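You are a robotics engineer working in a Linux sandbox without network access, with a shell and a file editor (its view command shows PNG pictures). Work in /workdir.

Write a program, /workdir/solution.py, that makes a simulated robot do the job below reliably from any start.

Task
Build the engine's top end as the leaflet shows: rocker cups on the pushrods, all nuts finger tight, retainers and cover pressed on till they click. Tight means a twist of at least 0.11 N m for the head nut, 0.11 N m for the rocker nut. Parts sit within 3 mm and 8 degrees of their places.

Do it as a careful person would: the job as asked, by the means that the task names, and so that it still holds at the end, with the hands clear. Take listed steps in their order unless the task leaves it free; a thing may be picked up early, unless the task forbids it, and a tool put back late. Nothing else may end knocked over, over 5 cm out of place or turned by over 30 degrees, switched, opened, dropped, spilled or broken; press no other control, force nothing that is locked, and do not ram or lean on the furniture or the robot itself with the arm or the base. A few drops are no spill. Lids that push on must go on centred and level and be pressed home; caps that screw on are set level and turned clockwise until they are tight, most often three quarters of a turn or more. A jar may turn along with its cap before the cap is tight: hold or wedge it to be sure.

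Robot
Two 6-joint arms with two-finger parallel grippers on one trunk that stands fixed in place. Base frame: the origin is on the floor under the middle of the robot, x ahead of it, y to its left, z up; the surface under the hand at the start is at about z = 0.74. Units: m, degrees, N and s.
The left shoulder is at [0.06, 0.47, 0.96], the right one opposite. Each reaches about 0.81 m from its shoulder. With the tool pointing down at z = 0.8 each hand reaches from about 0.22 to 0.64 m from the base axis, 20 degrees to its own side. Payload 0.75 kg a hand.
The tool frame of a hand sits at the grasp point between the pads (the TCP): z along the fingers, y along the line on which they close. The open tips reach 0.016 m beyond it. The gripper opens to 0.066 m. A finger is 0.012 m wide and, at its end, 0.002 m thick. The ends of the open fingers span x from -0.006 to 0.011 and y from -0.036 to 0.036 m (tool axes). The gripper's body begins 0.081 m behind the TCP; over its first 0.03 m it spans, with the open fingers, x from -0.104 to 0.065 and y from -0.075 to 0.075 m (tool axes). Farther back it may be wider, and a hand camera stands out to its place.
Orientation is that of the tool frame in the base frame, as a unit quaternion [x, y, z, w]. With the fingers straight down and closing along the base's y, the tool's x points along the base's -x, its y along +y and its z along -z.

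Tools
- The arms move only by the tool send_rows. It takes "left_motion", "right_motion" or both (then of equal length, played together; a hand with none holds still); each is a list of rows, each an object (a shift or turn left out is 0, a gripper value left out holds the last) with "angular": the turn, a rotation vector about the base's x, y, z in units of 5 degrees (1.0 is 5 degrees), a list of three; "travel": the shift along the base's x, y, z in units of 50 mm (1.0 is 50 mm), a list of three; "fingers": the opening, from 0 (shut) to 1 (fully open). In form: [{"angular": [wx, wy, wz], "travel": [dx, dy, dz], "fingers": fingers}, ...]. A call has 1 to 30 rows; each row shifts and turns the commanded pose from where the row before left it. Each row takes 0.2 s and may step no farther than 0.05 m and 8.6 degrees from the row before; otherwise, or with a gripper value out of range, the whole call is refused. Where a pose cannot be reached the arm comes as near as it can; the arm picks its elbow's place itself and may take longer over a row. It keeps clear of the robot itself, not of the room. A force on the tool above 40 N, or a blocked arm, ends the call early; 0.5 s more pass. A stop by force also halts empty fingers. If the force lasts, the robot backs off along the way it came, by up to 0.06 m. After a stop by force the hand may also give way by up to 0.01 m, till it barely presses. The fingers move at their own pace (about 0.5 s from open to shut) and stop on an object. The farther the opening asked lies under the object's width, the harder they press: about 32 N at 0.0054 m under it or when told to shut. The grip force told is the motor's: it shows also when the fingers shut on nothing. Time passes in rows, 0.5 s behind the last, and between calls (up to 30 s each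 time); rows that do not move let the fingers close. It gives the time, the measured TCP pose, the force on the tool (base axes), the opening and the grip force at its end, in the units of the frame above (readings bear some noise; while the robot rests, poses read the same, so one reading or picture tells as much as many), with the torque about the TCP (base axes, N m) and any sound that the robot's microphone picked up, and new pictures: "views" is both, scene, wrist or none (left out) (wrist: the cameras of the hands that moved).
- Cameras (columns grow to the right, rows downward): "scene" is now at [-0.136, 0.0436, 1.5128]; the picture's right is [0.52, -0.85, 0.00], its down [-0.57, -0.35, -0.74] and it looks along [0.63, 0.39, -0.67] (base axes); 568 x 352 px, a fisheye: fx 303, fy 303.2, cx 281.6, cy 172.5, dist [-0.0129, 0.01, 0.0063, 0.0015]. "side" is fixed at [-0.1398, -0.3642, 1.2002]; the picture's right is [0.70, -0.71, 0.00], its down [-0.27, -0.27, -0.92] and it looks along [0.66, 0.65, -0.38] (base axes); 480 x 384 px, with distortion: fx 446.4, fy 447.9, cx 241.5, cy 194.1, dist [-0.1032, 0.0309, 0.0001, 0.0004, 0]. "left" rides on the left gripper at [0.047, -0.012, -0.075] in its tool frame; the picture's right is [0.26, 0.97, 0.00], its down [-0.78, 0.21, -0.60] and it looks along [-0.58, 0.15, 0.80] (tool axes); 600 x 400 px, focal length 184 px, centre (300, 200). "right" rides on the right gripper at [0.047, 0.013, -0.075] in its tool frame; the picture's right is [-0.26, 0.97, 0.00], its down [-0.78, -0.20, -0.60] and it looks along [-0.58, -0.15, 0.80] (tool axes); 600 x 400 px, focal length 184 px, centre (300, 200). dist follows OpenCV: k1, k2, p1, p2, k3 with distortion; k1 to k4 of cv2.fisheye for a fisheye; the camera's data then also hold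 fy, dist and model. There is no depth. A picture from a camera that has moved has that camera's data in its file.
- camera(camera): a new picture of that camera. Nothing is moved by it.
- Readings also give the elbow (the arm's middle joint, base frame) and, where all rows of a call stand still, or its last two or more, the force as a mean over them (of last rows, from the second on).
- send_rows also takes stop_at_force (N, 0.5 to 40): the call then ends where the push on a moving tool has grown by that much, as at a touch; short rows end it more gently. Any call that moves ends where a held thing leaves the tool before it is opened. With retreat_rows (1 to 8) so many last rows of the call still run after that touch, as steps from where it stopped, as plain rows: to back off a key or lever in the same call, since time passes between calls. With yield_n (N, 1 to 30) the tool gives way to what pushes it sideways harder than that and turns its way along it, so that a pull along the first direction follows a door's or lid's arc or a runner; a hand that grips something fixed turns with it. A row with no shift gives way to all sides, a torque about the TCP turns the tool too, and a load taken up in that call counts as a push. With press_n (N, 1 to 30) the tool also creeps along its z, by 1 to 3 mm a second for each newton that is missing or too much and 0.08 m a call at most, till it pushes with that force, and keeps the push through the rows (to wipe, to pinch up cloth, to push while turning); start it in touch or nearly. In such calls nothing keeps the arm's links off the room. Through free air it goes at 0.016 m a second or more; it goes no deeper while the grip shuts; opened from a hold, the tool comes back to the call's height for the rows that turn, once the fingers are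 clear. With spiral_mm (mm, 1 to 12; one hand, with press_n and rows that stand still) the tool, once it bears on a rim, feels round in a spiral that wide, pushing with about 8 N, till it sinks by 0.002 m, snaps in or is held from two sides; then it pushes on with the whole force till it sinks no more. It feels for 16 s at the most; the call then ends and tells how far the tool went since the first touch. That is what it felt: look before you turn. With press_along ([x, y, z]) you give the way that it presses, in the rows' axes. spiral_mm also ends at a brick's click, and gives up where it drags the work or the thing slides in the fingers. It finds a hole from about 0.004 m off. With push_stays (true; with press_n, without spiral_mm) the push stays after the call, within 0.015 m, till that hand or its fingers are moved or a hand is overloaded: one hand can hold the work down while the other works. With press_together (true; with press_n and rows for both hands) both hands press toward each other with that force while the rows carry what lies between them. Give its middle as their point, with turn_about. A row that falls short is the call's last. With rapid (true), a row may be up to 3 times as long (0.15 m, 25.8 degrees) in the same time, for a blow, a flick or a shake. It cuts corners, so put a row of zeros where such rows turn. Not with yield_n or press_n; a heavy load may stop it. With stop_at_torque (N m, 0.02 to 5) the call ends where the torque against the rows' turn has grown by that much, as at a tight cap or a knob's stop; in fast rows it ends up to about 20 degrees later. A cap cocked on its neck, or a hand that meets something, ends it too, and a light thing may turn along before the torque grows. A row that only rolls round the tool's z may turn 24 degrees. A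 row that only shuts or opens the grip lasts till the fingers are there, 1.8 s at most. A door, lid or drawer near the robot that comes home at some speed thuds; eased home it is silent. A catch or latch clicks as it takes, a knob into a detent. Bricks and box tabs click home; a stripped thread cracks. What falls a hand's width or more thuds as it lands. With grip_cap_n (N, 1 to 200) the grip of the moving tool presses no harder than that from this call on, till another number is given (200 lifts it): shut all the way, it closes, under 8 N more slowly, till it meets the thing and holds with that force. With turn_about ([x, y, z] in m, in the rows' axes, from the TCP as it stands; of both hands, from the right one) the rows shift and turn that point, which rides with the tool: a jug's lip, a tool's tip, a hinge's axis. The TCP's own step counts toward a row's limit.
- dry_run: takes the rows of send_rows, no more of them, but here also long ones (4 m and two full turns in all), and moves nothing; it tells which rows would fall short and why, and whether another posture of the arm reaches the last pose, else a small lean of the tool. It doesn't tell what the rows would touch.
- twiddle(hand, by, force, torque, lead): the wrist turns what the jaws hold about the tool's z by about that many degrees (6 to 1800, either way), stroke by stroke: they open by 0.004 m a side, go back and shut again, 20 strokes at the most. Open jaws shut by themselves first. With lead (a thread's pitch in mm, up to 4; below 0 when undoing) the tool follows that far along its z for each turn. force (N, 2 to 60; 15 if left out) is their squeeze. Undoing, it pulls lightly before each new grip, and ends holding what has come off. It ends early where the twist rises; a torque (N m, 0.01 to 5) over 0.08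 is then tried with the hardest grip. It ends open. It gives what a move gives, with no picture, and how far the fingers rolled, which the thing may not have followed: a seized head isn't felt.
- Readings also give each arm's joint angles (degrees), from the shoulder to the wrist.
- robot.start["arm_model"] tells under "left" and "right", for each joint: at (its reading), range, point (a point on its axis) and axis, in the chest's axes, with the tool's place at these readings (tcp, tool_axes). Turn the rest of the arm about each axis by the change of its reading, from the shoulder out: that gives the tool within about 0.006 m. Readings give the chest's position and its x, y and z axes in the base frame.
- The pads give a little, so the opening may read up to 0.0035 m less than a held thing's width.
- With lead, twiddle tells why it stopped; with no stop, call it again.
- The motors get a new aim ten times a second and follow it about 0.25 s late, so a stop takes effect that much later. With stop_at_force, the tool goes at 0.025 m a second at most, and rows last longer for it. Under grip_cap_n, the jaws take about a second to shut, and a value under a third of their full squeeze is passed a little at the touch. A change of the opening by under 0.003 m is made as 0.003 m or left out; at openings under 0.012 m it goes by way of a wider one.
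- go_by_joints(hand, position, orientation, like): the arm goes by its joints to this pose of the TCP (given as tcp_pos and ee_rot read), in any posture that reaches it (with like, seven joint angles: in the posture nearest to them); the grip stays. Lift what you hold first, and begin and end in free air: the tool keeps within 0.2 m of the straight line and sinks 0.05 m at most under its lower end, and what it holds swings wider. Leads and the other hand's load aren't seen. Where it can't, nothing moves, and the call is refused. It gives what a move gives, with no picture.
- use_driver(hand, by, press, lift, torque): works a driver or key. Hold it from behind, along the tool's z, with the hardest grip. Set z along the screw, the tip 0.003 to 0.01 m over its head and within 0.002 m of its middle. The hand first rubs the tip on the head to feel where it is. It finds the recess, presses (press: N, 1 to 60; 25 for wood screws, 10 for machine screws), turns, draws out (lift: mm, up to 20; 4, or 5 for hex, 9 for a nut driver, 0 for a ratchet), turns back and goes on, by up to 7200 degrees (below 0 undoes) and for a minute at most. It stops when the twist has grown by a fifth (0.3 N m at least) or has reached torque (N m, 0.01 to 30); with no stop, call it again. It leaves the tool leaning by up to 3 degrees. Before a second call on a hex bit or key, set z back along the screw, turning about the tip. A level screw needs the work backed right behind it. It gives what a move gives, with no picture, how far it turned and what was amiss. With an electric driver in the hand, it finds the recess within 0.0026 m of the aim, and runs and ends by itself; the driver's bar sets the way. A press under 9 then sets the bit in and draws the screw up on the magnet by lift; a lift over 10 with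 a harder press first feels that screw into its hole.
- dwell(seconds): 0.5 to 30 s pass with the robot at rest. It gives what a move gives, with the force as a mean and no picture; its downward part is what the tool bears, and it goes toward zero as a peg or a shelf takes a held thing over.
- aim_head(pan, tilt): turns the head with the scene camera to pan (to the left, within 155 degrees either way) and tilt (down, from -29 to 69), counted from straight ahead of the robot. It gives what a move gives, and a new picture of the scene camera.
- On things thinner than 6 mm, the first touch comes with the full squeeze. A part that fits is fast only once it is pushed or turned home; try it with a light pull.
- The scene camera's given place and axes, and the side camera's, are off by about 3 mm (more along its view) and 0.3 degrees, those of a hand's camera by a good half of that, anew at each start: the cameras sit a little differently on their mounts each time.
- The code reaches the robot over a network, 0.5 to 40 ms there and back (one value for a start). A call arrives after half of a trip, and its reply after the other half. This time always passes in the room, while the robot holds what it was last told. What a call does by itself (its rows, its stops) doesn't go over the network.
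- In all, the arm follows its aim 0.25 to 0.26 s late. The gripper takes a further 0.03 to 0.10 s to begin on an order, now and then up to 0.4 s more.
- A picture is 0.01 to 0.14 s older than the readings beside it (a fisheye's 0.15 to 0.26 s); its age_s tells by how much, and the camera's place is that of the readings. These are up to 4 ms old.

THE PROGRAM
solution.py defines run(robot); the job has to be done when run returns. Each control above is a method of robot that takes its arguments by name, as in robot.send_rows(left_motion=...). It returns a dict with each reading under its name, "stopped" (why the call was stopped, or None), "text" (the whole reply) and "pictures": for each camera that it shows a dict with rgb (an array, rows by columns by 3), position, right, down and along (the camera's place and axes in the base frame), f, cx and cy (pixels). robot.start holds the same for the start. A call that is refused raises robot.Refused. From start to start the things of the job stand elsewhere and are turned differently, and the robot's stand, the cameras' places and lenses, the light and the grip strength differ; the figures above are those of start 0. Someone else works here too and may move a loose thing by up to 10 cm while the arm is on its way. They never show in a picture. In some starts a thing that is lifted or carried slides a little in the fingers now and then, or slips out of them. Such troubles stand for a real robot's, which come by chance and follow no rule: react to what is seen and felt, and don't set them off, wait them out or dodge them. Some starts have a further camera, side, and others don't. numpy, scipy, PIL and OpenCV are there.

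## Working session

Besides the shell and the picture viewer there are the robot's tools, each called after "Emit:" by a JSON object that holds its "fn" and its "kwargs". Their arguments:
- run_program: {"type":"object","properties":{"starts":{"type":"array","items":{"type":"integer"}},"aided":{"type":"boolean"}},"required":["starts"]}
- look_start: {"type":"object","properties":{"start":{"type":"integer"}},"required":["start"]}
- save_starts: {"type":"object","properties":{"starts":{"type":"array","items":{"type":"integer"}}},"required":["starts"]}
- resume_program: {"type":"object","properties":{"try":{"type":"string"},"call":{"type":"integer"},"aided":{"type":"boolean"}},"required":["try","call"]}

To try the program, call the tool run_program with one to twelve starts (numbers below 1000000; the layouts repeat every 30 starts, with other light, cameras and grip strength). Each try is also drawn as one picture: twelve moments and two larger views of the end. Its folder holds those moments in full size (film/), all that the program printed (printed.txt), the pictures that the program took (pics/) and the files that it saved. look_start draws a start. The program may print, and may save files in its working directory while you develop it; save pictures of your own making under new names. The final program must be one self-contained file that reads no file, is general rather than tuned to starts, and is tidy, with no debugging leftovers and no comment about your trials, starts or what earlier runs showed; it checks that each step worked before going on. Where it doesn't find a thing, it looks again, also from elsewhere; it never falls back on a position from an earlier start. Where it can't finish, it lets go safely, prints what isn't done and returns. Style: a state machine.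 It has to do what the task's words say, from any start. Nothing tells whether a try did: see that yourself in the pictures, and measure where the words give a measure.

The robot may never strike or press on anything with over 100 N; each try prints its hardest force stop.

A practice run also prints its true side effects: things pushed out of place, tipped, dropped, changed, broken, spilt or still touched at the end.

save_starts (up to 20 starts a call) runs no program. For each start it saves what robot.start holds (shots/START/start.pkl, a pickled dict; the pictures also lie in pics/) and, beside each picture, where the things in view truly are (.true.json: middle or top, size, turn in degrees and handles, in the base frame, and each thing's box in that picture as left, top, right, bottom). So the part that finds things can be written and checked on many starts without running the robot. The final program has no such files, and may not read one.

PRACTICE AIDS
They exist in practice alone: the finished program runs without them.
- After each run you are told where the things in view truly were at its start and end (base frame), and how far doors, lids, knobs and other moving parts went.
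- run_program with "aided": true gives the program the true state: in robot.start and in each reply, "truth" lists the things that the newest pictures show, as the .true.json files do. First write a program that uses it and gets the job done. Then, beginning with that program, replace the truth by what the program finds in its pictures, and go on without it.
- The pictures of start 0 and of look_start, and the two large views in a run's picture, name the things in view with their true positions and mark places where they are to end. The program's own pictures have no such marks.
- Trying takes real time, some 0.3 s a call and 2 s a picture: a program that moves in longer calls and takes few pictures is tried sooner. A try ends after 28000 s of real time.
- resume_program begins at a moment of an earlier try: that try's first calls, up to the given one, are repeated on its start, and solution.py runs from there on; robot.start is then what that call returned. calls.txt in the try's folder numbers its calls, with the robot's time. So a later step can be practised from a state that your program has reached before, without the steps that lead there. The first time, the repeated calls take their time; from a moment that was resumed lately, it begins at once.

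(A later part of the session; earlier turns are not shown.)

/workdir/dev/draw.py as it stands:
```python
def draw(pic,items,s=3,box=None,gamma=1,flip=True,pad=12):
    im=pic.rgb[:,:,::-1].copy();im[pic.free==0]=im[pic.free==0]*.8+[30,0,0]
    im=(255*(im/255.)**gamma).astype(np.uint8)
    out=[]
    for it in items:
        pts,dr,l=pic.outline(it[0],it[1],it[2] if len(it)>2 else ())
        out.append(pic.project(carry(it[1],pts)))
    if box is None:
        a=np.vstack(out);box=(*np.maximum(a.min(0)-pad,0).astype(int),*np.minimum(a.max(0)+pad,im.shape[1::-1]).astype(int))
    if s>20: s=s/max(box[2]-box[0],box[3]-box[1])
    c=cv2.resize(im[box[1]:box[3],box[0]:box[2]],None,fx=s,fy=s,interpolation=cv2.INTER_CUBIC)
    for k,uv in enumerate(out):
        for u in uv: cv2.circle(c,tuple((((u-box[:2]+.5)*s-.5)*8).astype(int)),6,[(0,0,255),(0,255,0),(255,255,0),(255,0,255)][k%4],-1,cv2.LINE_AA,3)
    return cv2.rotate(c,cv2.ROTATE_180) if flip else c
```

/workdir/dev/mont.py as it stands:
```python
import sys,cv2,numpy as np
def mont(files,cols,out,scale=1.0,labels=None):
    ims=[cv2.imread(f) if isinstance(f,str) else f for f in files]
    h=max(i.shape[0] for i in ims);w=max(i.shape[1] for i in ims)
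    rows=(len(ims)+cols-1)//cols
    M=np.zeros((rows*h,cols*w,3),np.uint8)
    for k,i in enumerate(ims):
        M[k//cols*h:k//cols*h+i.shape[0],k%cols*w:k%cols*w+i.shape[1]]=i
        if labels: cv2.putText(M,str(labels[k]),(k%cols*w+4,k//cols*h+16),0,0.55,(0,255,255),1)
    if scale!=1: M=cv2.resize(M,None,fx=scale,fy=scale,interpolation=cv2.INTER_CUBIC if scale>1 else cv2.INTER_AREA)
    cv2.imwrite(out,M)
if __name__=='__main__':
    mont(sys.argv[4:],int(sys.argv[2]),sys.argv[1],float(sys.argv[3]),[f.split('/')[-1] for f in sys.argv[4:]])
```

```bash
cd /workdir; P=runs/073_start144/pics; python3 dev/mont.py tmp/m.png 4 0.7 $P/0{45,46,48,49,51,55,56,57,60,61,66,67,69,73,74,75}_left.png; cat src/g_find.py; cat dev/h.py
```

```text
# ------------------------------------------------------------------ finding the big things from afar

WORK_AREA = np.mgrid[120:860:8.0, -350:950:8.0, TABLE:TABLE + 1].reshape(3, -1).T


def table_places(picture, camera, tints):
    """The places of the work area that lie within the outline of the table's top."""
    green = sample(tints["table"], picture.project(carry(inverse(camera), WORK_AREA))[:, None])[:, 0] > 0.6
    grid = green.reshape(len(np.unique(WORK_AREA[:, 0])), -1).astype(np.uint8)
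    grid = cv2.morphologyEx(grid, cv2.MORPH_OPEN, np.ones((4, 4), np.uint8))
    if not grid.any():
        return WORK_AREA
    patches = cv2.connectedComponents(grid)[1]
    sizes = np.bincount(patches[patches > 0])
    grid = (sizes[patches] > sizes.max() / 12).astype(np.uint8)
    cv2.fillConvexPoly(grid, cv2.convexHull(cv2.findNonZero(grid)), 1)
    return WORK_AREA[cv2.erode(grid, np.ones((5, 5), np.uint8)).ravel() > 0]


def colour_peaks(picture, camera, tints, kind, places, count):
    """The places, out of a list, round which the picture shows the colours of a kind of thing."""
    back, score = inverse(camera), np.zeros(len(places))
    for name, points, weight in kind.tints:
        where = picture.project(carry(back, places[:, None] + points + kind.rest * UP))
        score += weight * sample(tints[name] * picture.free, where).mean(1)
    peaks = []
    while len(peaks) < count and score.max() > 0.2:
        peaks.append((places[score.argmax()] + kind.rest * UP, score.max()))
        score[norm(places - places[score.argmax()], axis=1) < 45] = 0
    return peaks


def find_from_afar(picture, camera, tints, kind, shape, screens, places):
    """The pose of a big thing that stands somewhere on the table, and how well the picture bears it out."""
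    back, best = inverse(camera), (None, 0.0)
    centred = Shape().add(shape, flat(*-kind.at[:2] * (kind is TRAY)))
    peaks = colour_peaks(picture, camera, tints, kind, places, 14)
    for rank, (place, score) in enumerate(peaks):
        if best[1] > 0.4 and (rank > 2 or score < 0.7 * peaks[0][1]):
            break
        size = np.ptp(shape.edges[:, :2], axis=0).max()
        yaws = np.arange(-120 * DEG, -60 * DEG, 0.03) if kind is LEAFLET else np.arange(0, kind.period, 14 / size)
        guesses = [flat(*place, yaw) for yaw in yaws]
        for _, pose in picture.sweep(centred, camera, guesses, 150 if kind is LEAFLET else 0.1 * size + 12, 3 + size / 150)[:6]:
            fit = picture.fit(centred, back @ pose, slack((3, 3, 1), (0, 0, 3)), screens, 1)
            if fit.support > best[1]:
                pose = camera @ fit.pose @ flat(*-kind.at[:2] * (kind is TRAY))
                best = flat(*pose[:2, 3], TABLE + kind.rest, heading(pose)), fit.support
    return best


class Scene:
    """The hand's picture, cleared of all that the other things account for, in which a stray thing is looked for."""

    def __init__(self, world, picture, thing, around, table):
        self.kind, self.around, self.room = thing.kind, around, Room(world, [thing])
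        self.camera, self.back = world.camera(), inverse(world.camera())
        picture, self.screens = copy.copy(picture), []
        picture.free = picture.free.copy()
        for other in world.things:
            skin = carry(self.back @ world.pose(other), other.kind.skin)
            if other.kind is TRAY:
                self.screens.append((other.shape, self.back @ world.pose(other)))
            elif other is not thing and other.kind is not STAND and skin[:, 2].max() > 10:
                picture.cover(skin[skin[:, 2] > 10], 2 + (other.kind is LEAFLET) * 4)
        self.picture = picture.without(self.screens, (Shape(), np.eye(4)))
        self.places = np.mgrid[-280:281:2.5, -280:281:2.5, 0:1].reshape(3, -1).T + around
        self.places[:, 2] = self.room.floor(self.places)
        seen = carry(self.back, self.places)
        on_table = cKDTree(table[:, :2]).query(self.places[:, :2], distance_upper_bound=7)[0] < 7
        self.in_view = (seen[:, 2] > 40) & (norm(seen, axis=1) < 450) & on_table
        self.stain = self.picture.stain(self.kind, seen[self.in_view & (self.places[:, 2] == TABLE)][::7])

    def spots(self, around, span, refuted):
        """The places within span round a place at which the thing's colour shows most."""
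        places, side = self.places + min(self.kind.width, self.kind.height) / 2 * UP, math.isqrt(len(self.places))
        stain = sample(self.stain, self.picture.project(carry(self.back, places)).reshape(side, side, 2)) * self.in_view.reshape(side, side)
        blur = (2 + self.kind.size / 6) / 2.5
        score = (cv2.GaussianBlur(stain, (0, 0), blur) - cv2.GaussianBlur(stain, (0, 0), 3 * blur)).ravel()
        away = norm((places - around)[:, :2], axis=1)
        score *= (away < span) / (1 + (away / 200) ** 2)
        for place in refuted:
            score[norm((places - place)[:, :2], axis=1) < 12] = 0
        spots, least = [], max(0.015, 0.25 * score.max())
        while len(spots) < 5 and score.max() > least:
            spots.append(places[score.argmax()])
            score[norm(places - spots[-1], axis=1) < 10 + self.kind.size / 2] = 0
        return spots

    def guesses(self, spot):
        """The poses in which the thing may rest near a spot, as far as they run with the picture's edges."""
        kind, found = self.kind, []
        for rest in kind.rests:
            period = (kind.period or 0.1) if lean(rest) < 0.1 else math.pi * (2 - kind.even)
            for level in set(self.room.floor(spot + disc(kind.size / 2, 0)).round()):
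                if abs(level - spot[2]) < 40:
                    poses = [flat(*spot[:2], level, yaw) @ rest for yaw in np.arange(0, period, min(7 / kind.size, 0.35))]
                    found += self.picture.sweep(kind.shape, self.camera, poses, 6 + kind.size / 4, 1.2 + kind.size / 80)[:2]
        return [pose for _, pose in sorted(found, key=lambda f: -f[0])[:12]]

    def weigh(self, guess, at_home=False):
        """The thing's pose near a guess, and how well the picture bears it out; at home it may stand in a hole."""
        kind, picture = self.kind, self.picture
        motions = slack((1.5, 1.5, 0.7), (2, 2, 4), frame(kind.middle, guess[:3, :3].T))
        fit = picture.fit(kind.shape, self.back @ guess, motions, self.screens, 2)
        whole = np.minimum(picture.outline(kind.shape, fit.pose, anywhere=True)[2], 4).sum()
        contrast = picture.stands_out(self.stain, carry(fit.pose, kind.skin))
        score = fit.support * min(1.0, fit.length / (0.6 * whole + 1)) * (0.5 + 0.7 * contrast)
        return self.camera @ fit.pose, score * (1.25 if at_home else self.room.bears(kind, self.camera @ fit.pose))

    def find(self, span, home=None, refuted=(), other=None):
        """The likeliest pose of the thing within span, and its score; another scene that shows the place has a say in it."""
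        scenes = [self] + [other] * bool(other)
        guesses = [guess for scene in scenes for spot in scene.spots(self.around, span, refuted) for guess in scene.guesses(spot)]
        if home is not None and norm((home[:3, 3] - self.around)[:2]) < span:
            guesses.append(home)

        def judge(guess, at_home):
            poses, scores = zip(*[scene.weigh(guess, at_home) for scene in scenes])
            return poses[np.argmax(np.multiply(scores, (1.3, 1)[:len(scores)]))], np.mean(scores) * (min(scores) > 0), at_home

        def evidence(found):
            return sum(scene.picture.fit(self.kind.shape, scene.back @ found[0], slack(1, 1), scene.screens, 0).evidence for scene in scenes)

        best = max([(None, 0.0, False)] + [judge(guess, guess is home) for guess in guesses], key=lambda found: found[1])
        if best[1] and self.kind is COVER:    # nearly a cube, it shows only by its knob which way it lies
            best = max([best] + [found for found in (judge(best[0] @ side, False) for side in COVER_SIDES) if found[1]], key=evidence)
        elif best[1] and self.kind.tints:    # a big thing looks much the same either way round
            best = max(best, judge(best[0] @ flat(yaw=math.pi), best[2]), key=lambda found: found[1])
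        return best[:2]
"""Development harness: logging, checkpoints."""
import os
for _k in ('OMP_NUM_THREADS','OPENBLAS_NUM_THREADS'): os.environ[_k]='1'
from v import *
from rec import *
import v as _v, io, re, sys
np.set_printoptions(suppress=True,linewidth=200,precision=2)
KINDS={k.name:k for k in vars(_v).values() if isinstance(k,Kind)}
LOG=[None]
def log(*a):
    if LOG[0] is None: LOG[0]=open('log.txt','w')
    print(*a,file=LOG[0],flush=True)
QUIET=[False];NOTES=[]
def both(*a):
    if sys.exc_info()[0] and issubclass(sys.exc_info()[0],ValueError): log(traceback.format_exc())
    log('!!',*a)
    if not QUIET[0]: print(*a)
    elif not re.search('DROP|let fall',str(a[0])): NOTES.append('['+str(a[0])[:40]+']')
_v.print=both
class P(pickle.Pickler):
    def persistent_id(s,o):
        if isinstance(o,Kind): return 'k'+o.name
        if isinstance(o,(Rec,Play)): return 'robot'
        if isinstance(o,Picture): return 'none'
        if isinstance(o,Shape):
            for k in KINDS.values():
                if k.shape is o: return 's'+k.name
        if isinstance(o,np.ndarray) and o.ndim==3 and o.dtype==np.uint8: return 'none'
def save(b,tag=''):
    with open('ck_%04d_%.2f.pkl'%(b.robot.n,b.hand.arm.reply['t']),'wb') as f: P(f).dump((b,b.robot.n))
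def restore(path,robot):
    class U(pickle.Unpickler):
        def persistent_load(s,i): return robot if i=='robot' else None if i=='none' else KINDS[i[1:]] if i[0]=='k' else KINDS[i[1:]].shape
    b,robot.n=U(open(path,'rb')).load();return upgrade(b)
def begin(robot):
    robot=Rec(robot)
    if robot.start['t']>1:
        c=glob.glob('/workdir/runs/*_start%s/ck_*.pkl'%os.getcwd().split('start')[-1]);c=[f for f in c if abs(float(f.split('_')[-1][:-4])-robot.start['t'])<12]
        for f in sorted(c,reverse=True):
            b=restore(f,robot)
            if np.abs(np.array(b.hand.arm.reply['left_joint angles'])-robot.start['left_joint angles']).max()<1.2:
                both('resumed',f);b.arm.__dict__.setdefault('commanded',b.arm.chain.pose(b.arm.aim));robot.base=robot.n;robot._put('resumed',{},f)
                [setattr(j,'idle',getattr(j,'idle',[])) or setattr(j,'strokes',getattr(j,'strokes',0)) for j in b.jobs];b.hand.picture=Picture(robot.start['pictures']['left']);b.world.mask_fingers(b.hand.picture,b.arm.gap);return b
        raise SystemExit('no checkpoint')
    return Builder(robot)
def pose6(p): return '%s %s'%(p[:3,3].round(1),(spin_vector(p[:3,:3])/DEG).round(1))
def state(hand):
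    r=hand.arm.reply
    return 'F%s gap %.1f/%.0fN'%(np.array(r['left_ft_force']).round(0).astype(int),hand.arm.gap,r['left_grasp_force'])
def sups(w): return ' '.join('%s:%.2f'%(t.kind.name.replace(' ','')[:7],t.support) for t in w.things if t.watched and t.support is not None)
def extra(r):
    keep=[l for l in r['text'].split('\n') if not re.match(r'(t|(left|right) joints allow.*|stops so far.*|(left|right)_mean force|left_\w+( angles)?|right_\w+( angles)?|chest \w+|head pan, tilt|truth)\s*:',l)]
    return ' | '.join(keep)[:300]
B=[None]
def off():
    b=B[0]
    if b is None or b.job is None: return ''
    o=b.offset()
    return 'OFF '+pose6(o) if norm(o[:2,3])<15 else ''
def wrap_method(cls,name):
    f=getattr(cls,name)
    def g(s,*a,**k):
        r=f(s,*a,**k);w=s.world
        e=''
        if a and isinstance(a[0],np.ndarray) and a[0].shape==(4,4):
            d=difference(w.tool(),a[0]);e='err %s %s'%((carry(w.tool(),(0,0,TIP))-carry(a[0],(0,0,TIP))).round(1),(d[3:]/DEG).round(1))
        look=k.get('look',name in('travel','look'))
        log(' ',s.robot.n,'t%.0f'%s.arm.reply['t'],name,e,state(s),sups(w) if look else '',('held %s %.0f'%(s.held.pose[:3,3].round(1),180-lean(s.held.pose)/DEG)) if s.held and look else '',off() if look else '')
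        return r
    setattr(cls,name,g)
for n in('line','travel','fingers','look'): wrap_method(Hand,n)
_take=Arm.take
def take(s,reply):
    e=extra(reply) if 'text' in reply and reply is not s.robot.start else ''
    if e: log('    >>',s.robot.n,e)
    return _take(s,reply)
Arm.take=take
_roll=Arm.roll
def roll(s,angle,*a,**k):
    q=s.q[5];r=_roll(s,angle,*a,**k);b=B[0];e=''
    if b and s.reply.get('truth'):
        p=b.seat();t=[t for t in s.reply['truth'] if t['name']==b.job.kind.name and np.hypot(t['centre'][0]*1000-p[0,3],t['centre'][1]*1000-p[1,3])<20]
        if t: e='true %s %s'%(t[0]['yaw'],t[0]['centre'][2])
    log(' ',s.robot.n,'t%.0f roll %.0f>%.0f tw %.2f'%(s.reply['t'],q/DEG,s.q[5]/DEG,s.twist()),state(b.hand) if b else '',e);return r
Arm.roll=roll
_note=Hand.note
def note(s,look):
    _note(s,look)
    if look and sys._getframe(1).f_code.co_name=='screw': log(' ',s.robot.n,'seen',sups(s.world),off(),'miss',(difference(s.world.tool(),B[0].over_nut())*[1,1,1,57,57,57]).round(1))
Hand.note=note
_slip=World.allow_slip
def slip(s,pic,thing,shapes):
    p=thing.pose;_slip(s,pic,thing,shapes)
    if p is not thing.pose: log('    SLIP',pose6(thing.pose@inverse(p)),(thing.pose[:3,3]-p[:3,3]).round(1))
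World.allow_slip=slip
_find=Scene.find
def find(s,*a,**k):
    t=time.process_time();r=_find(s,*a,**k);NOTES.append('%.2f/%d'%(r[1],lean(r[0])/DEG) if r[0] is not None else '-');log('    found %.2f'%r[1],pose6(r[0])+' lean %.0f'%(lean(r[0])/DEG) if r[0] is not None else '','%.0fs'%(time.process_time()-t));return r
Scene.find=find
_study=World.study
def study(s,pic,gap):
    _study(s,pic,gap)
    if B[0]:
        back=inverse(s.camera());sh=s.shapes()
        uv=[pic.project(carry(back@s.pose(t),pic.outline(sh[t],back@s.pose(t),s.screens(t,sh))[0])).astype(np.float32) for t in sh]
        pickle.dump((uv,[t.kind.name for t in sh],cv2.imencode('.jpg',pic.rgb[:,:,::-1],[1,95])[1]),open('ov_%04d.pkl'%B[0].robot.n,'wb'))
World.study=study
_spot=_v.choose_spot
def spot(*a):
    t=time.process_time();r=_spot(*a);held=r[0]@a[1].pose;NOTES.append('set');log('    spot tool lean %.0f'%(180-lean(r[0])/DEG),'part lean %.0f'%(lean(held)/DEG),'settles',pose6(r[1]),'%.0fs'%(time.process_time()-t));return r
_v.choose_spot=spot
def upgrade(b):
    """old checkpoints"""
    b.hand.__dict__.setdefault('grip_gap',b.arm.gap if b.hand.held else 0.)
    b.world.__dict__.setdefault('shunned',[]);b.scout.__dict__.setdefault('table',WORK_AREA[(WORK_AREA[:,1]>-130)&(WORK_AREA[:,0]>200)])
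    for t in b.world.things: t.__dict__.setdefault('least',SEEN)
    for j in b.jobs: j.__dict__.setdefault('refuted',[]);j.__dict__.setdefault('until',j.stop);j.__dict__.setdefault('felt',False)
    if b.job and b.job.home is None: b.job.home=b.world.pose(b.job.thing)
    g=getattr(b,'grip',None)
    if g is not None and not hasattr(g,'serves'): b.grip=Grip(g.kind,g.yaw,g.tilt,g.roll,g.rake)
    if not hasattr(b.scout,'ground'):
        pts=np.concatenate([carry(b.world.pose(t),t.kind.skin)[:,:2] for t in b.world.things if t.kind.tints and t.kind is not LEAFLET or t.kind is STAND]).astype(np.float32)
        hull=cv2.convexHull(pts);b.scout.ground=np.array([p for p in WORK_AREA[::2] if cv2.pointPolygonTest(hull,p[:2],True)>22])
    return b
def go(b,until=None):
    B[0]=b;t0=time.process_time();last=None
    while b.state:
        if b.state!='survey' and b.robot.n!=last and b.state in('approach','carry','insert','start_nut','recover','search','tighten','press','check','regrip'): save(b);last=b.robot.n
        st=b.state;log('==',b.robot.n,st,b.job.kind.name if b.job else '','left',len(b.jobs),'tries',b.job.tries if b.job else 0,'cpu %.0f'%(time.process_time()-t0))
        b.step()
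        if b.state=='recover' and b.hand.has_lost_hold():
            r=b.robot.camera(camera='scene');key=b.job.kind.name.split()[-1]
            both('DROP',b.job.kind.name,'at',b.robot.n,'t',b.arm.reply['t'],pose6(b.world.pose(b.job.thing)),'home',pose6(b.job.home),[(t['centre'],t.get('size'),t.get('yaw')) for t in r.get('truth',[]) if t['name'].endswith(key) or key=='rocker' and t['name']=='rocker arm'])
        if st=='approach' and getattr(b,'grip',None): g=b.grip;log('    %s yaw %.0f tilt %.0f rake %.0f'%(type(g).__name__,g.yaw/DEG,g.tilt/DEG,getattr(g,'rake',0)),(b.arm.q/DEG).round(0),pose6(b.world.pose(b.job.thing)))
        if until and until(b): save(b);break
def run(robot): go(begin(robot))
```

View /workdir/tmp/m.png

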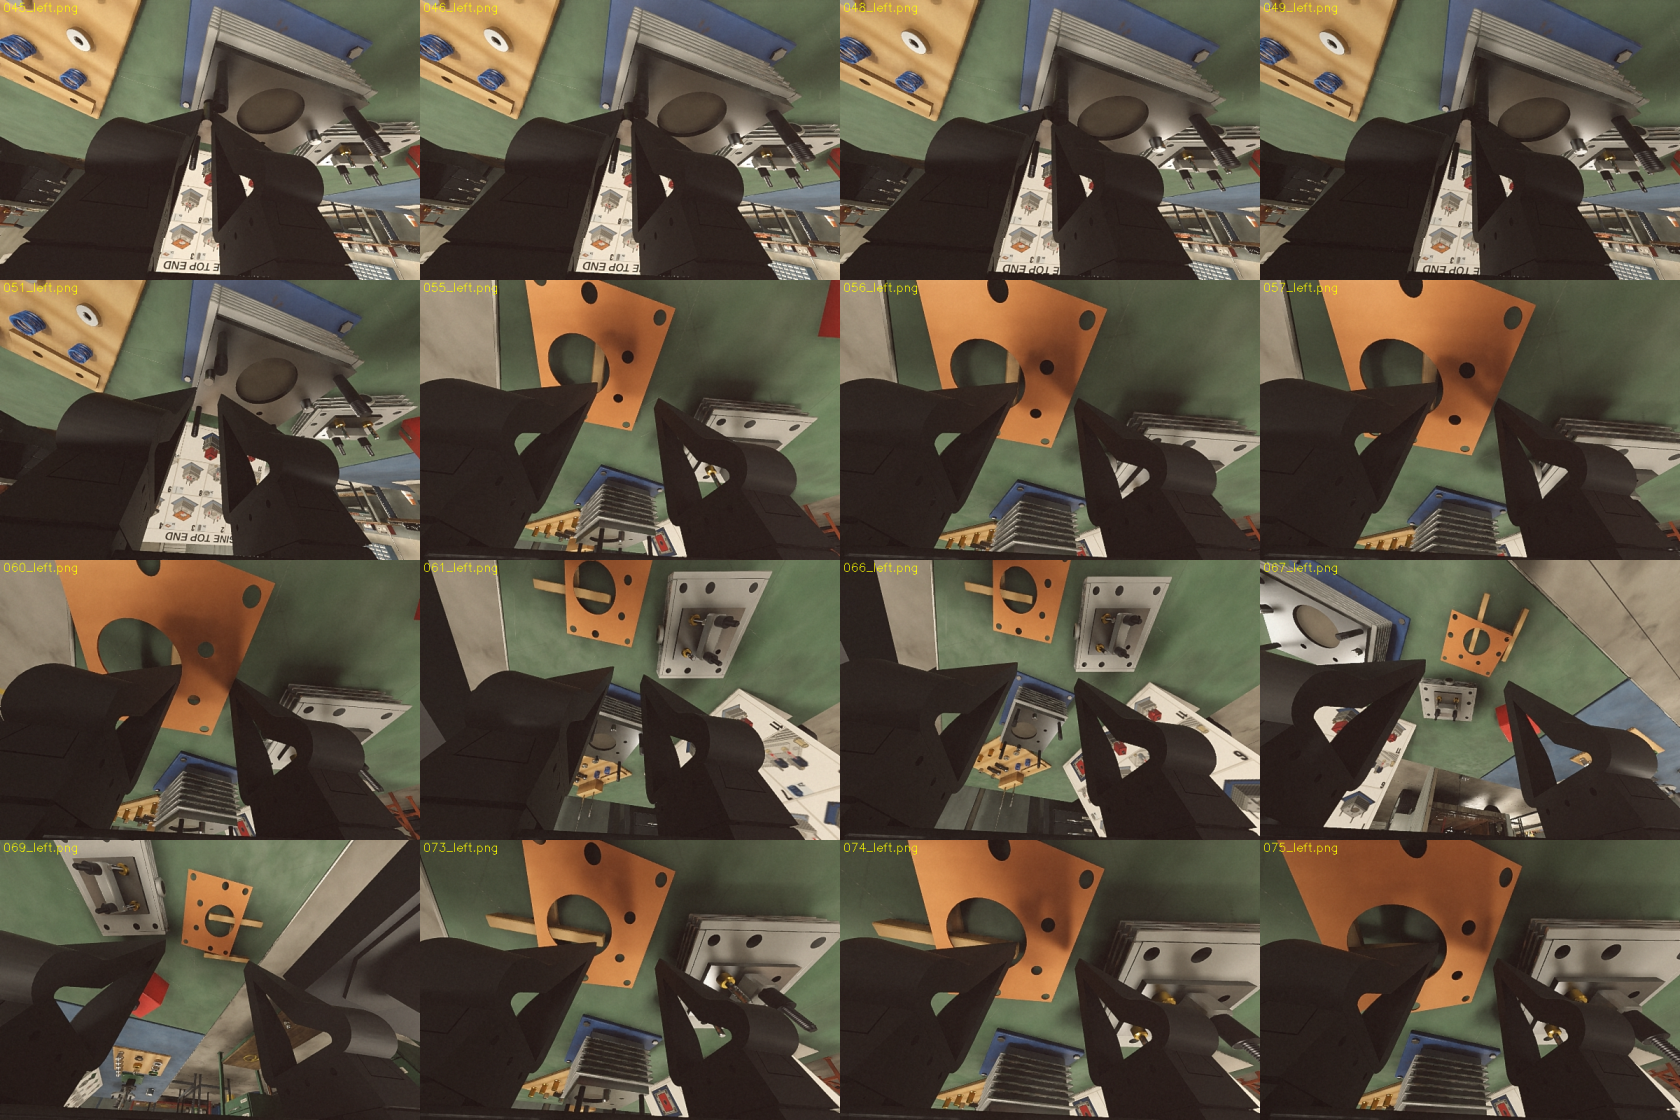

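```bash
cd /workdir; P=runs/073_start144/pics; python3 dev/mont.py tmp/m.png 4 0.7 $P/0{76,77,82,85,87,88,89,90,95,96,97}_left.png $P/1{04,26,27,28,33}_left.png; sed -n 330,582p src/k_work.py
```

```text
    def carry(self):
        job, hand, world, kind = self.job, self.hand, self.world, self.job.kind
        job.bias, job.felt, job.fast = (0, 0), False, kind.plain
        for job.until in [job.stop] + [job.gates[0] - 28] * (kind is PUSHROD):
            yaw = self.choose_yaw()
            if yaw is not None:
                break
        else:
            return "regrip"
        job.yaw = yaw
        if kind is CYLINDER_HEAD:
            hover = self.aim(job.gates[0] + 22)
            beside = [frame(hover[:3, 3] + distance * spin(bearing * UP)[:, 0], hover[:3, :3])
                      for distance in (110, 150) for bearing in np.radians(range(0, 360, 20))]
            hand.view(job.base, [tool for tool in beside if lever(world, tool) < LIFTABLE and abs(world.wrist_bend(tool)) > 10 * DEG])
        hand.travel(self.aim(job.gates[0] + 22))
        if is_missing(job.base):
            raise Trouble(f"the {job.base.kind.name} is not where it was")
        return "start_nut" if kind.pitch else "insert"

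    def insert(self):
        job = self.job
        for gate in job.gates:
            if job.kind is PUSHROD and self.height() > job.gates[0] - 2.5:
                self.feed_rod(gate)
                break
            if job.until < gate < self.height() + 2.5:
                self.pass_gate(gate, gate == job.gates[0])
        near = max(job.until, 0) + (4.5 if job.kind.clicks else 3)
        if not self.sink(job.until) and self.height() > near and job.kind is not PUSHROD:
            self.feel()
            if self.height() > near:
                raise Trouble(f"the {job.kind.name} does not go home")
        return "press" if job.kind.clicks else "release"

    def pass_gate(self, gate, first):
        """Gets the part over the tip of a stud, or into the mouth of a hole. A hard push on the rim would swing it
        round between the pads, so it is rather lifted and aimed anew."""
        job, misses = self.job, []
        within = 2.5 if first and job.kind is COVER else 0.6
        if not first and self.height() > gate + 5:
            self.sink(gate + 3)
        for attempt in range(8):
            if first or attempt or self.aside() > 1.0:
                self.line_up(gate + 3, within, first)
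            misses.append(self.offset()[:2, 3])
            if self.sink(max(gate - 6, job.stop), 8.0 if job.kind.tints else 4.0) or self.height() < gate - 3:
                return
            if attempt % 4 == 3:
                self.feel()
                if self.height() < gate - 3:
                    return
            if lean(self.offset()) > 10 * DEG:
                raise Trouble(f"the {job.kind.name} has swung round in the fingers")
            job.bias = likeliest(misses)
        raise Trouble(f"the {job.kind.name} does not go on")

    def feed_rod(self, gate):
        """A pushrod that is pushed beside its hole skids off, so it goes down by steps that hardly press."""
        stalls = 0
        for _ in range(6):
            if self.height() < gate + 15:
                self.move_part(gate + 22)
            self.world.sight_rod(self.hand.picture, self.job.thing, may_slide=stalls < 2)
            self.line_up(gate + 9, 1.5)
            self.line_up(gate + 4, 0.8)
            stalls = 2 * (self.height() > gate + 6.5)
            while stalls < 2 and self.aside() < (1.6 if self.height() > gate - 2 else 3.0):
                start = self.height()
                self.move_part(start - (3.5 if start > gate - 7 else 7.0))
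                stalls = stalls + 1 if self.height() > start - 1.3 else 0
                if self.height() < gate - 12:
                    return
            if stalls == 2:
                self.world.touched_down(self.job.thing, 0.8 * (self.height() - gate - 0.5))
        raise Trouble("the pushrod does not find its hole")

    def start_nut(self):
        """Sets a nut on the tip of its stud."""
        job = self.job
        self.move_part(job.gates[0] + 8, free=True)
        for _ in range(6):
            self.line_up(job.gates[0] + 2.2, 0.6)
            self.move_part(job.stop - 2.0)
            if self.height() > job.stop + 1.0:
                self.move_part(job.stop - 3.0)
            if self.aside() < 0.85 and self.height() < job.stop + 1.2:
                upright = lean(inverse(self.seat()) @ self.world.tool() @ frame(axes=pointing(0))) < 3.5 * DEG
                return "screw" if upright and abs(job.thing.pose[0, 3]) < 2.5 else "release"
        raise Trouble(f"the {job.kind.name} does not sit on its stud")

    def over_nut(self):
        """The upright pose of the tool, nearest to the present one, that grips the nut by two flats."""
        pose, yaw = self.world.pose(self.job.thing), facing(self.world.tool())
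        return grip_pose(self.job.kind, pose, pointing(yaw + wrap(heading(pose) - yaw, 60 * DEG)))

    def take_nut(self):
        if not self.hand.held:
            miss = difference(self.world.tool(), self.over_nut())
            if norm(miss[:2]) > 1.0 or abs(miss[2]) > 1.5 or norm(miss[3:5]) > 2 * DEG or abs(miss[5]) > 7 * DEG:
                self.hand.home_in(self.over_nut, 1.0, 1.5, 3, free=False)
            self.shut()

    def leave_nut(self, height):
        job = self.job
        pose = job.seat @ flat(z=max(height, 0.0), yaw=facing(self.world.tool()) - heading(self.seat()))
        self.world.put(job.thing, job.base, pose, slack((0.15, 0.15, 0.8), (0.3, 0.3, 14)))
        self.shaken(0.4)

    def roll_limit(self, way):
        """How far the last joint can turn one way before the hand's body meets something."""
        room, q = Room(self.world), self.arm.q.copy()
        while way * q[5] < 150 * DEG and room.clearance(carry(self.world.tool(q + way * np.eye(6)[5] * 0.2), BODY)) > 12:
            q[5] += way * 5 * DEG
        return q[5]

    def screw(self):
        """One stroke: the fingers roll the nut on, let go of it and roll back."""
        job, arm, kind = self.job, self.arm, self.job.kind
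        self.take_nut()
        height, first, high = min(self.height(), job.stop), arm.q[5], self.roll_limit(1)
        free = arm.roll(self.roll_limit(-1), kind.pitch, stop_at_torque=0.08)
        job.idle += [arm.twist()] * free
        self.hand.note(False)
        self.leave_nut(height - kind.pitch * (first - arm.q[5]) / (2 * math.pi))
        arm.roll(high - (high - arm.aim[5]) % (60 * DEG), opening=kind.width + 9, look=True)
        self.hand.note(True)
        job.strokes += 1
        if not free and self.height() < 2.0:
            return "tighten"
        if job.strokes % 14 == 0:
            raise Trouble(f"the {kind.name} does not run down")
        return "screw"

    def tighten(self):
        """Turns the nut on by small steps, till the wrist feels well over the twist asked for or the pads give way."""
        job, arm = self.job, self.arm
        self.take_nut()
        idle, gap, twists, best = max(np.median(job.idle or [0.04]), 0.0), arm.gap, [0.0], 0.0
        while len(twists) < 32 and best < 1.6 * TIGHT and arm.gap < gap + 0.7:
            arm.roll(arm.aim[5] - 2.5 * DEG)
            twists.append(arm.twist() - idle)
            best = np.mean(twists[-2:])
        job.fast = best > 1.25 * TIGHT
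        self.hand.note(False)
        self.leave_nut(0.0)
        self.hand.fingers(job.kind.width + 9, look=not job.fast)
        if not job.fast:
            job.tries += 1
            return "screw"
        self.withdraw()
        return "check"

    def press(self):
        if self.arm.clicks == self.clicks:
            self.arm.press(32)
        self.job.fast = self.job.fast or self.arm.clicks > self.clicks
        self.shaken()
        self.hand.note(False)
        return "release"

    def release(self):
        job, hand = self.job, self.hand
        self.world.hand_over(job.thing, job.base)
        self.world.loosen(job.thing, slack((0.7, 0.7, 3.0 if job.kind is GASKET else 1.2), 0.7 if job.kind.tints else 2))
        if job.kind.weight:
            hand.bear(0.0)
            self.arm.relax()
        self.shaken()
        hand.fingers(min(OPEN, job.kind.width + 9))
        self.withdraw()
        return "check"

    def check(self):
        """Looks whether the part has stayed in its place."""
        job, world, thing, kind = self.job, self.world, self.job.thing, self.job.kind
        for again in (False, True):
            if again and not is_seen(thing):
                self.view_seat()
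            if job.fast and not self.is_home():
                seat = self.seat() @ flat(yaw=0.0 if kind.keyed else heading(self.offset()))
                world.reconsider(self.hand.picture, thing, seat, slack((0.4, 0.4, 0.8), (1, 1, 2)), -0.08)
        if not is_seen(thing):
            return "search"
        if job.fast and self.is_home():
            if kind is CYLINDER_HEAD:
                world.put(thing, job.base, job.seat, slack((0.4, 0.4, 0.4), (0.1, 0.1, 0.3)))
            else:
                world.put(thing, job.base, job.seat @ flat(yaw=heading(self.offset())), slack(0.1, 0.1))
                thing.watched = False
            self.jobs.pop(0)
            return "next"
        if kind.pitch and not job.fast and self.is_threaded():
            job.tries += 1
            return "approach"
        raise Trouble(f"the {kind.name} is not home")

    def recover(self):
        """Gets the hand back into free air, with the part or without it."""
        job, hand, world, thing = self.job, self.hand, self.world, self.job.thing
        self.arm.relax()
        hand.note(False)
        if hand.has_lost_hold():
            world.hand_over(thing, None)
            world.loosen(thing, slack(3, 5))
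            hand.bear(0.0)
            hand.fingers(self.grip.opening)
            self.withdraw()
            return "search"
        if hand.held:
            self.pull_out()
            if is_missing(job.base):
                return "find_block"
            return "regrip" if not self.grip.serves or job.tries % 3 == 0 and not job.kind.tints else "carry"
        hand.fingers(min(OPEN, job.kind.width + job.kind.spare))
        self.withdraw()
        return "approach"

    def find_block(self):
        """The block is not where it was."""
        self.scout.find_anew(self.block)
        return "carry"

    def give_up(self):
        """Sets down what the hand holds, or leaves it where it is guided."""
        if self.hand.held and self.is_threaded():
            self.release()
        elif self.hand.held and not self.hand.has_lost_hold():
            self.arm.relax()
            self.hand.note(False)
            self.pull_out()
            self.set_down()
        return "finish"

    def finish(self):
        self.hand.travel(LOOKOUT, look=False)
        return "report"

    def report(self):
        if self.job is None:
            print("Not done: nothing has been fitted.")
        elif self.jobs:
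            print("Not done:", ", ".join(job.kind.name for job in self.jobs))
        else:
            print("The top end is built.")
        return None


def run(robot):
    builder = Builder(robot)
    while builder.state:
        builder.step()
```

View /workdir/tmp/m.png

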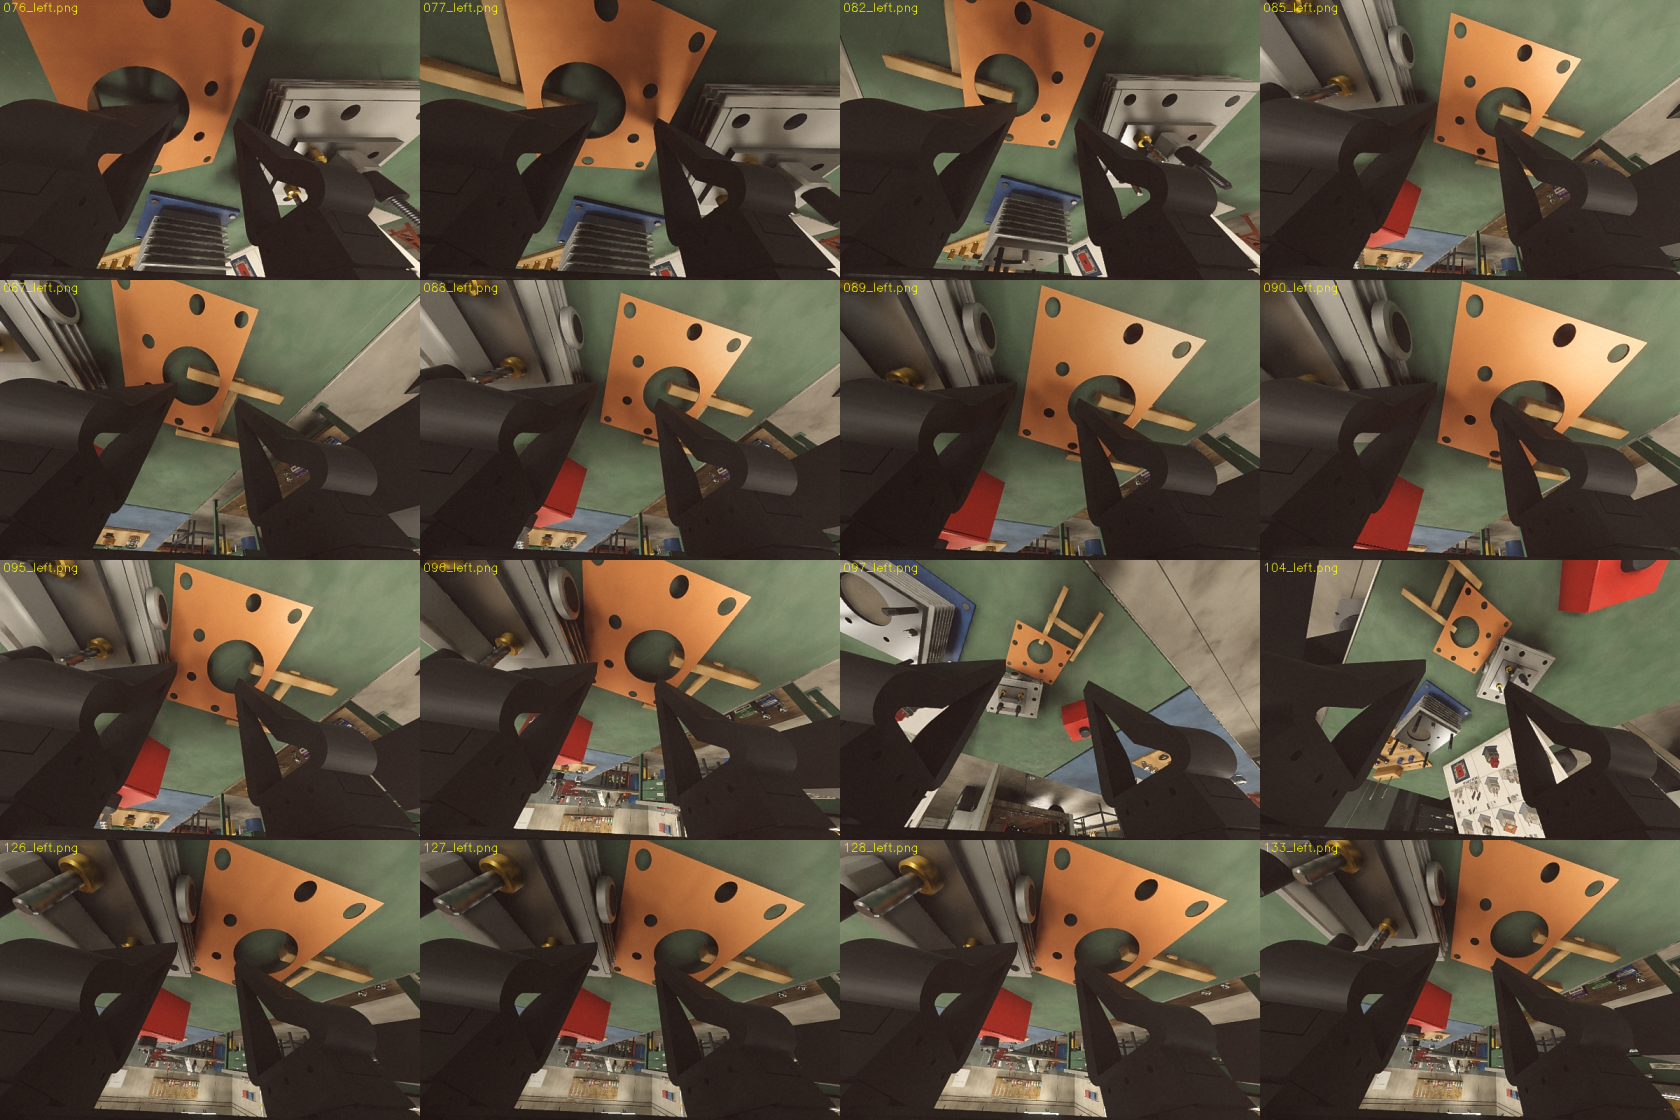

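```bash
cd /workdir; ls -t dev/*.py | head -14; for f in $(ls -t dev/x*.py | head -4); do echo "#### $f"; cat $f; done; cat dev/v.py; cat dev/build.py | head -40
```

```text
dev/t28.py
dev/h.py
dev/x27.py
dev/x26.py
dev/x25.py
dev/t27.py
dev/warn.py
dev/fin.py
dev/x24.py
dev/t26.py
dev/x23.py
dev/t25.py
dev/t24.py
dev/t23.py
#### dev/x27.py
"""resume after a lift; give up with the part in hand, over its seat"""
from h import *
def run(robot):
    b=begin(robot);j=b.job
    go(b,lambda b:b.state in('insert','start_nut'));b.state='give_up';go(b)
#### dev/x26.py
"""resume after the cover's lift; let it fall from the top of the climb"""
from h import *
def run(robot):
    b=begin(robot);j=b.job;old=Builder.bring_near
    def once(s):
        Builder.bring_near=old
        old(s);j.yaw=0.0
        t=s.world.tool();s.hand.line(raised(t,s.aim(j.gates[0]+22)[2,3]-t[2,3]),20.0)
        s.arm.fingers(45,False);s.arm.fingers(0,False);s.hand.note(False)
        print('fell from',s.world.pose(j.thing)[:3,3].round(),[(t['name'],t.get('middle')) for t in s.arm.reply.get('truth',[]) if 'cover' in t['name']])
        raise Trouble('forced drop')
    Builder.bring_near=once
    go(b,lambda b:j not in b.jobs or b.state in('finish','report'));print('done',j not in b.jobs,'calls',b.robot.n-b.robot.base,'tries',j.tries)
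#### dev/x25.py
"""resume after a lift, with the block believed to stand elsewhere"""
from h import *
def run(robot):
    b=begin(robot);j=b.job;a=eval(open('/workdir/tmp/arg').read())
    p=b.block.pose;b.block.pose=frame(p[:3,3]+(a[0],a[1],0),spin(a[2]*DEG*UP)@p[:3,:3])
    go(b,lambda b:j not in b.jobs or b.state in('finish','report'));print('shift',a,'done',j not in b.jobs,'calls',b.robot.n-b.robot.base,'tries',j.tries)
#### dev/x24.py
"""resume, and do one job"""
from h import *
def run(robot):
    b=begin(robot);j=b.job
    go(b,lambda b:j not in b.jobs or b.state in('finish','report'));print('done',j not in b.jobs,'calls',b.robot.n-b.robot.base,'tries',j.tries)
from g import *
import time
for _f in sorted(glob.glob('/workdir/src/*.py')): exec(compile(open(_f).read(),_f,'exec'))
exec(open('/workdir/dev/draw.py').read())
HAND_CAM=frame((47.2,-12.4,-75.6),Rotation.from_matrix([[0.2563,-0.7756,-0.5768],[0.9666,0.2055,0.1531],[-0.0002,-0.5968,0.8024]]).as_matrix())
def maskf(pic,gap,cam=HAND_CAM,grow=4):
    for points in both_sides(FINGER, gap) + both_sides(KNUCKLE, gap): pic.cover(carry(inverse(cam), points),grow)
import glob,re,sys
parts=[open(f).read().strip('\n') for f in sorted(glob.glob('/workdir/src/*.py'))]
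open(sys.argv[1] if len(sys.argv)>1 else '/workdir/solution.py','w').write('\n\n\n'.join(parts)+'\n')
```

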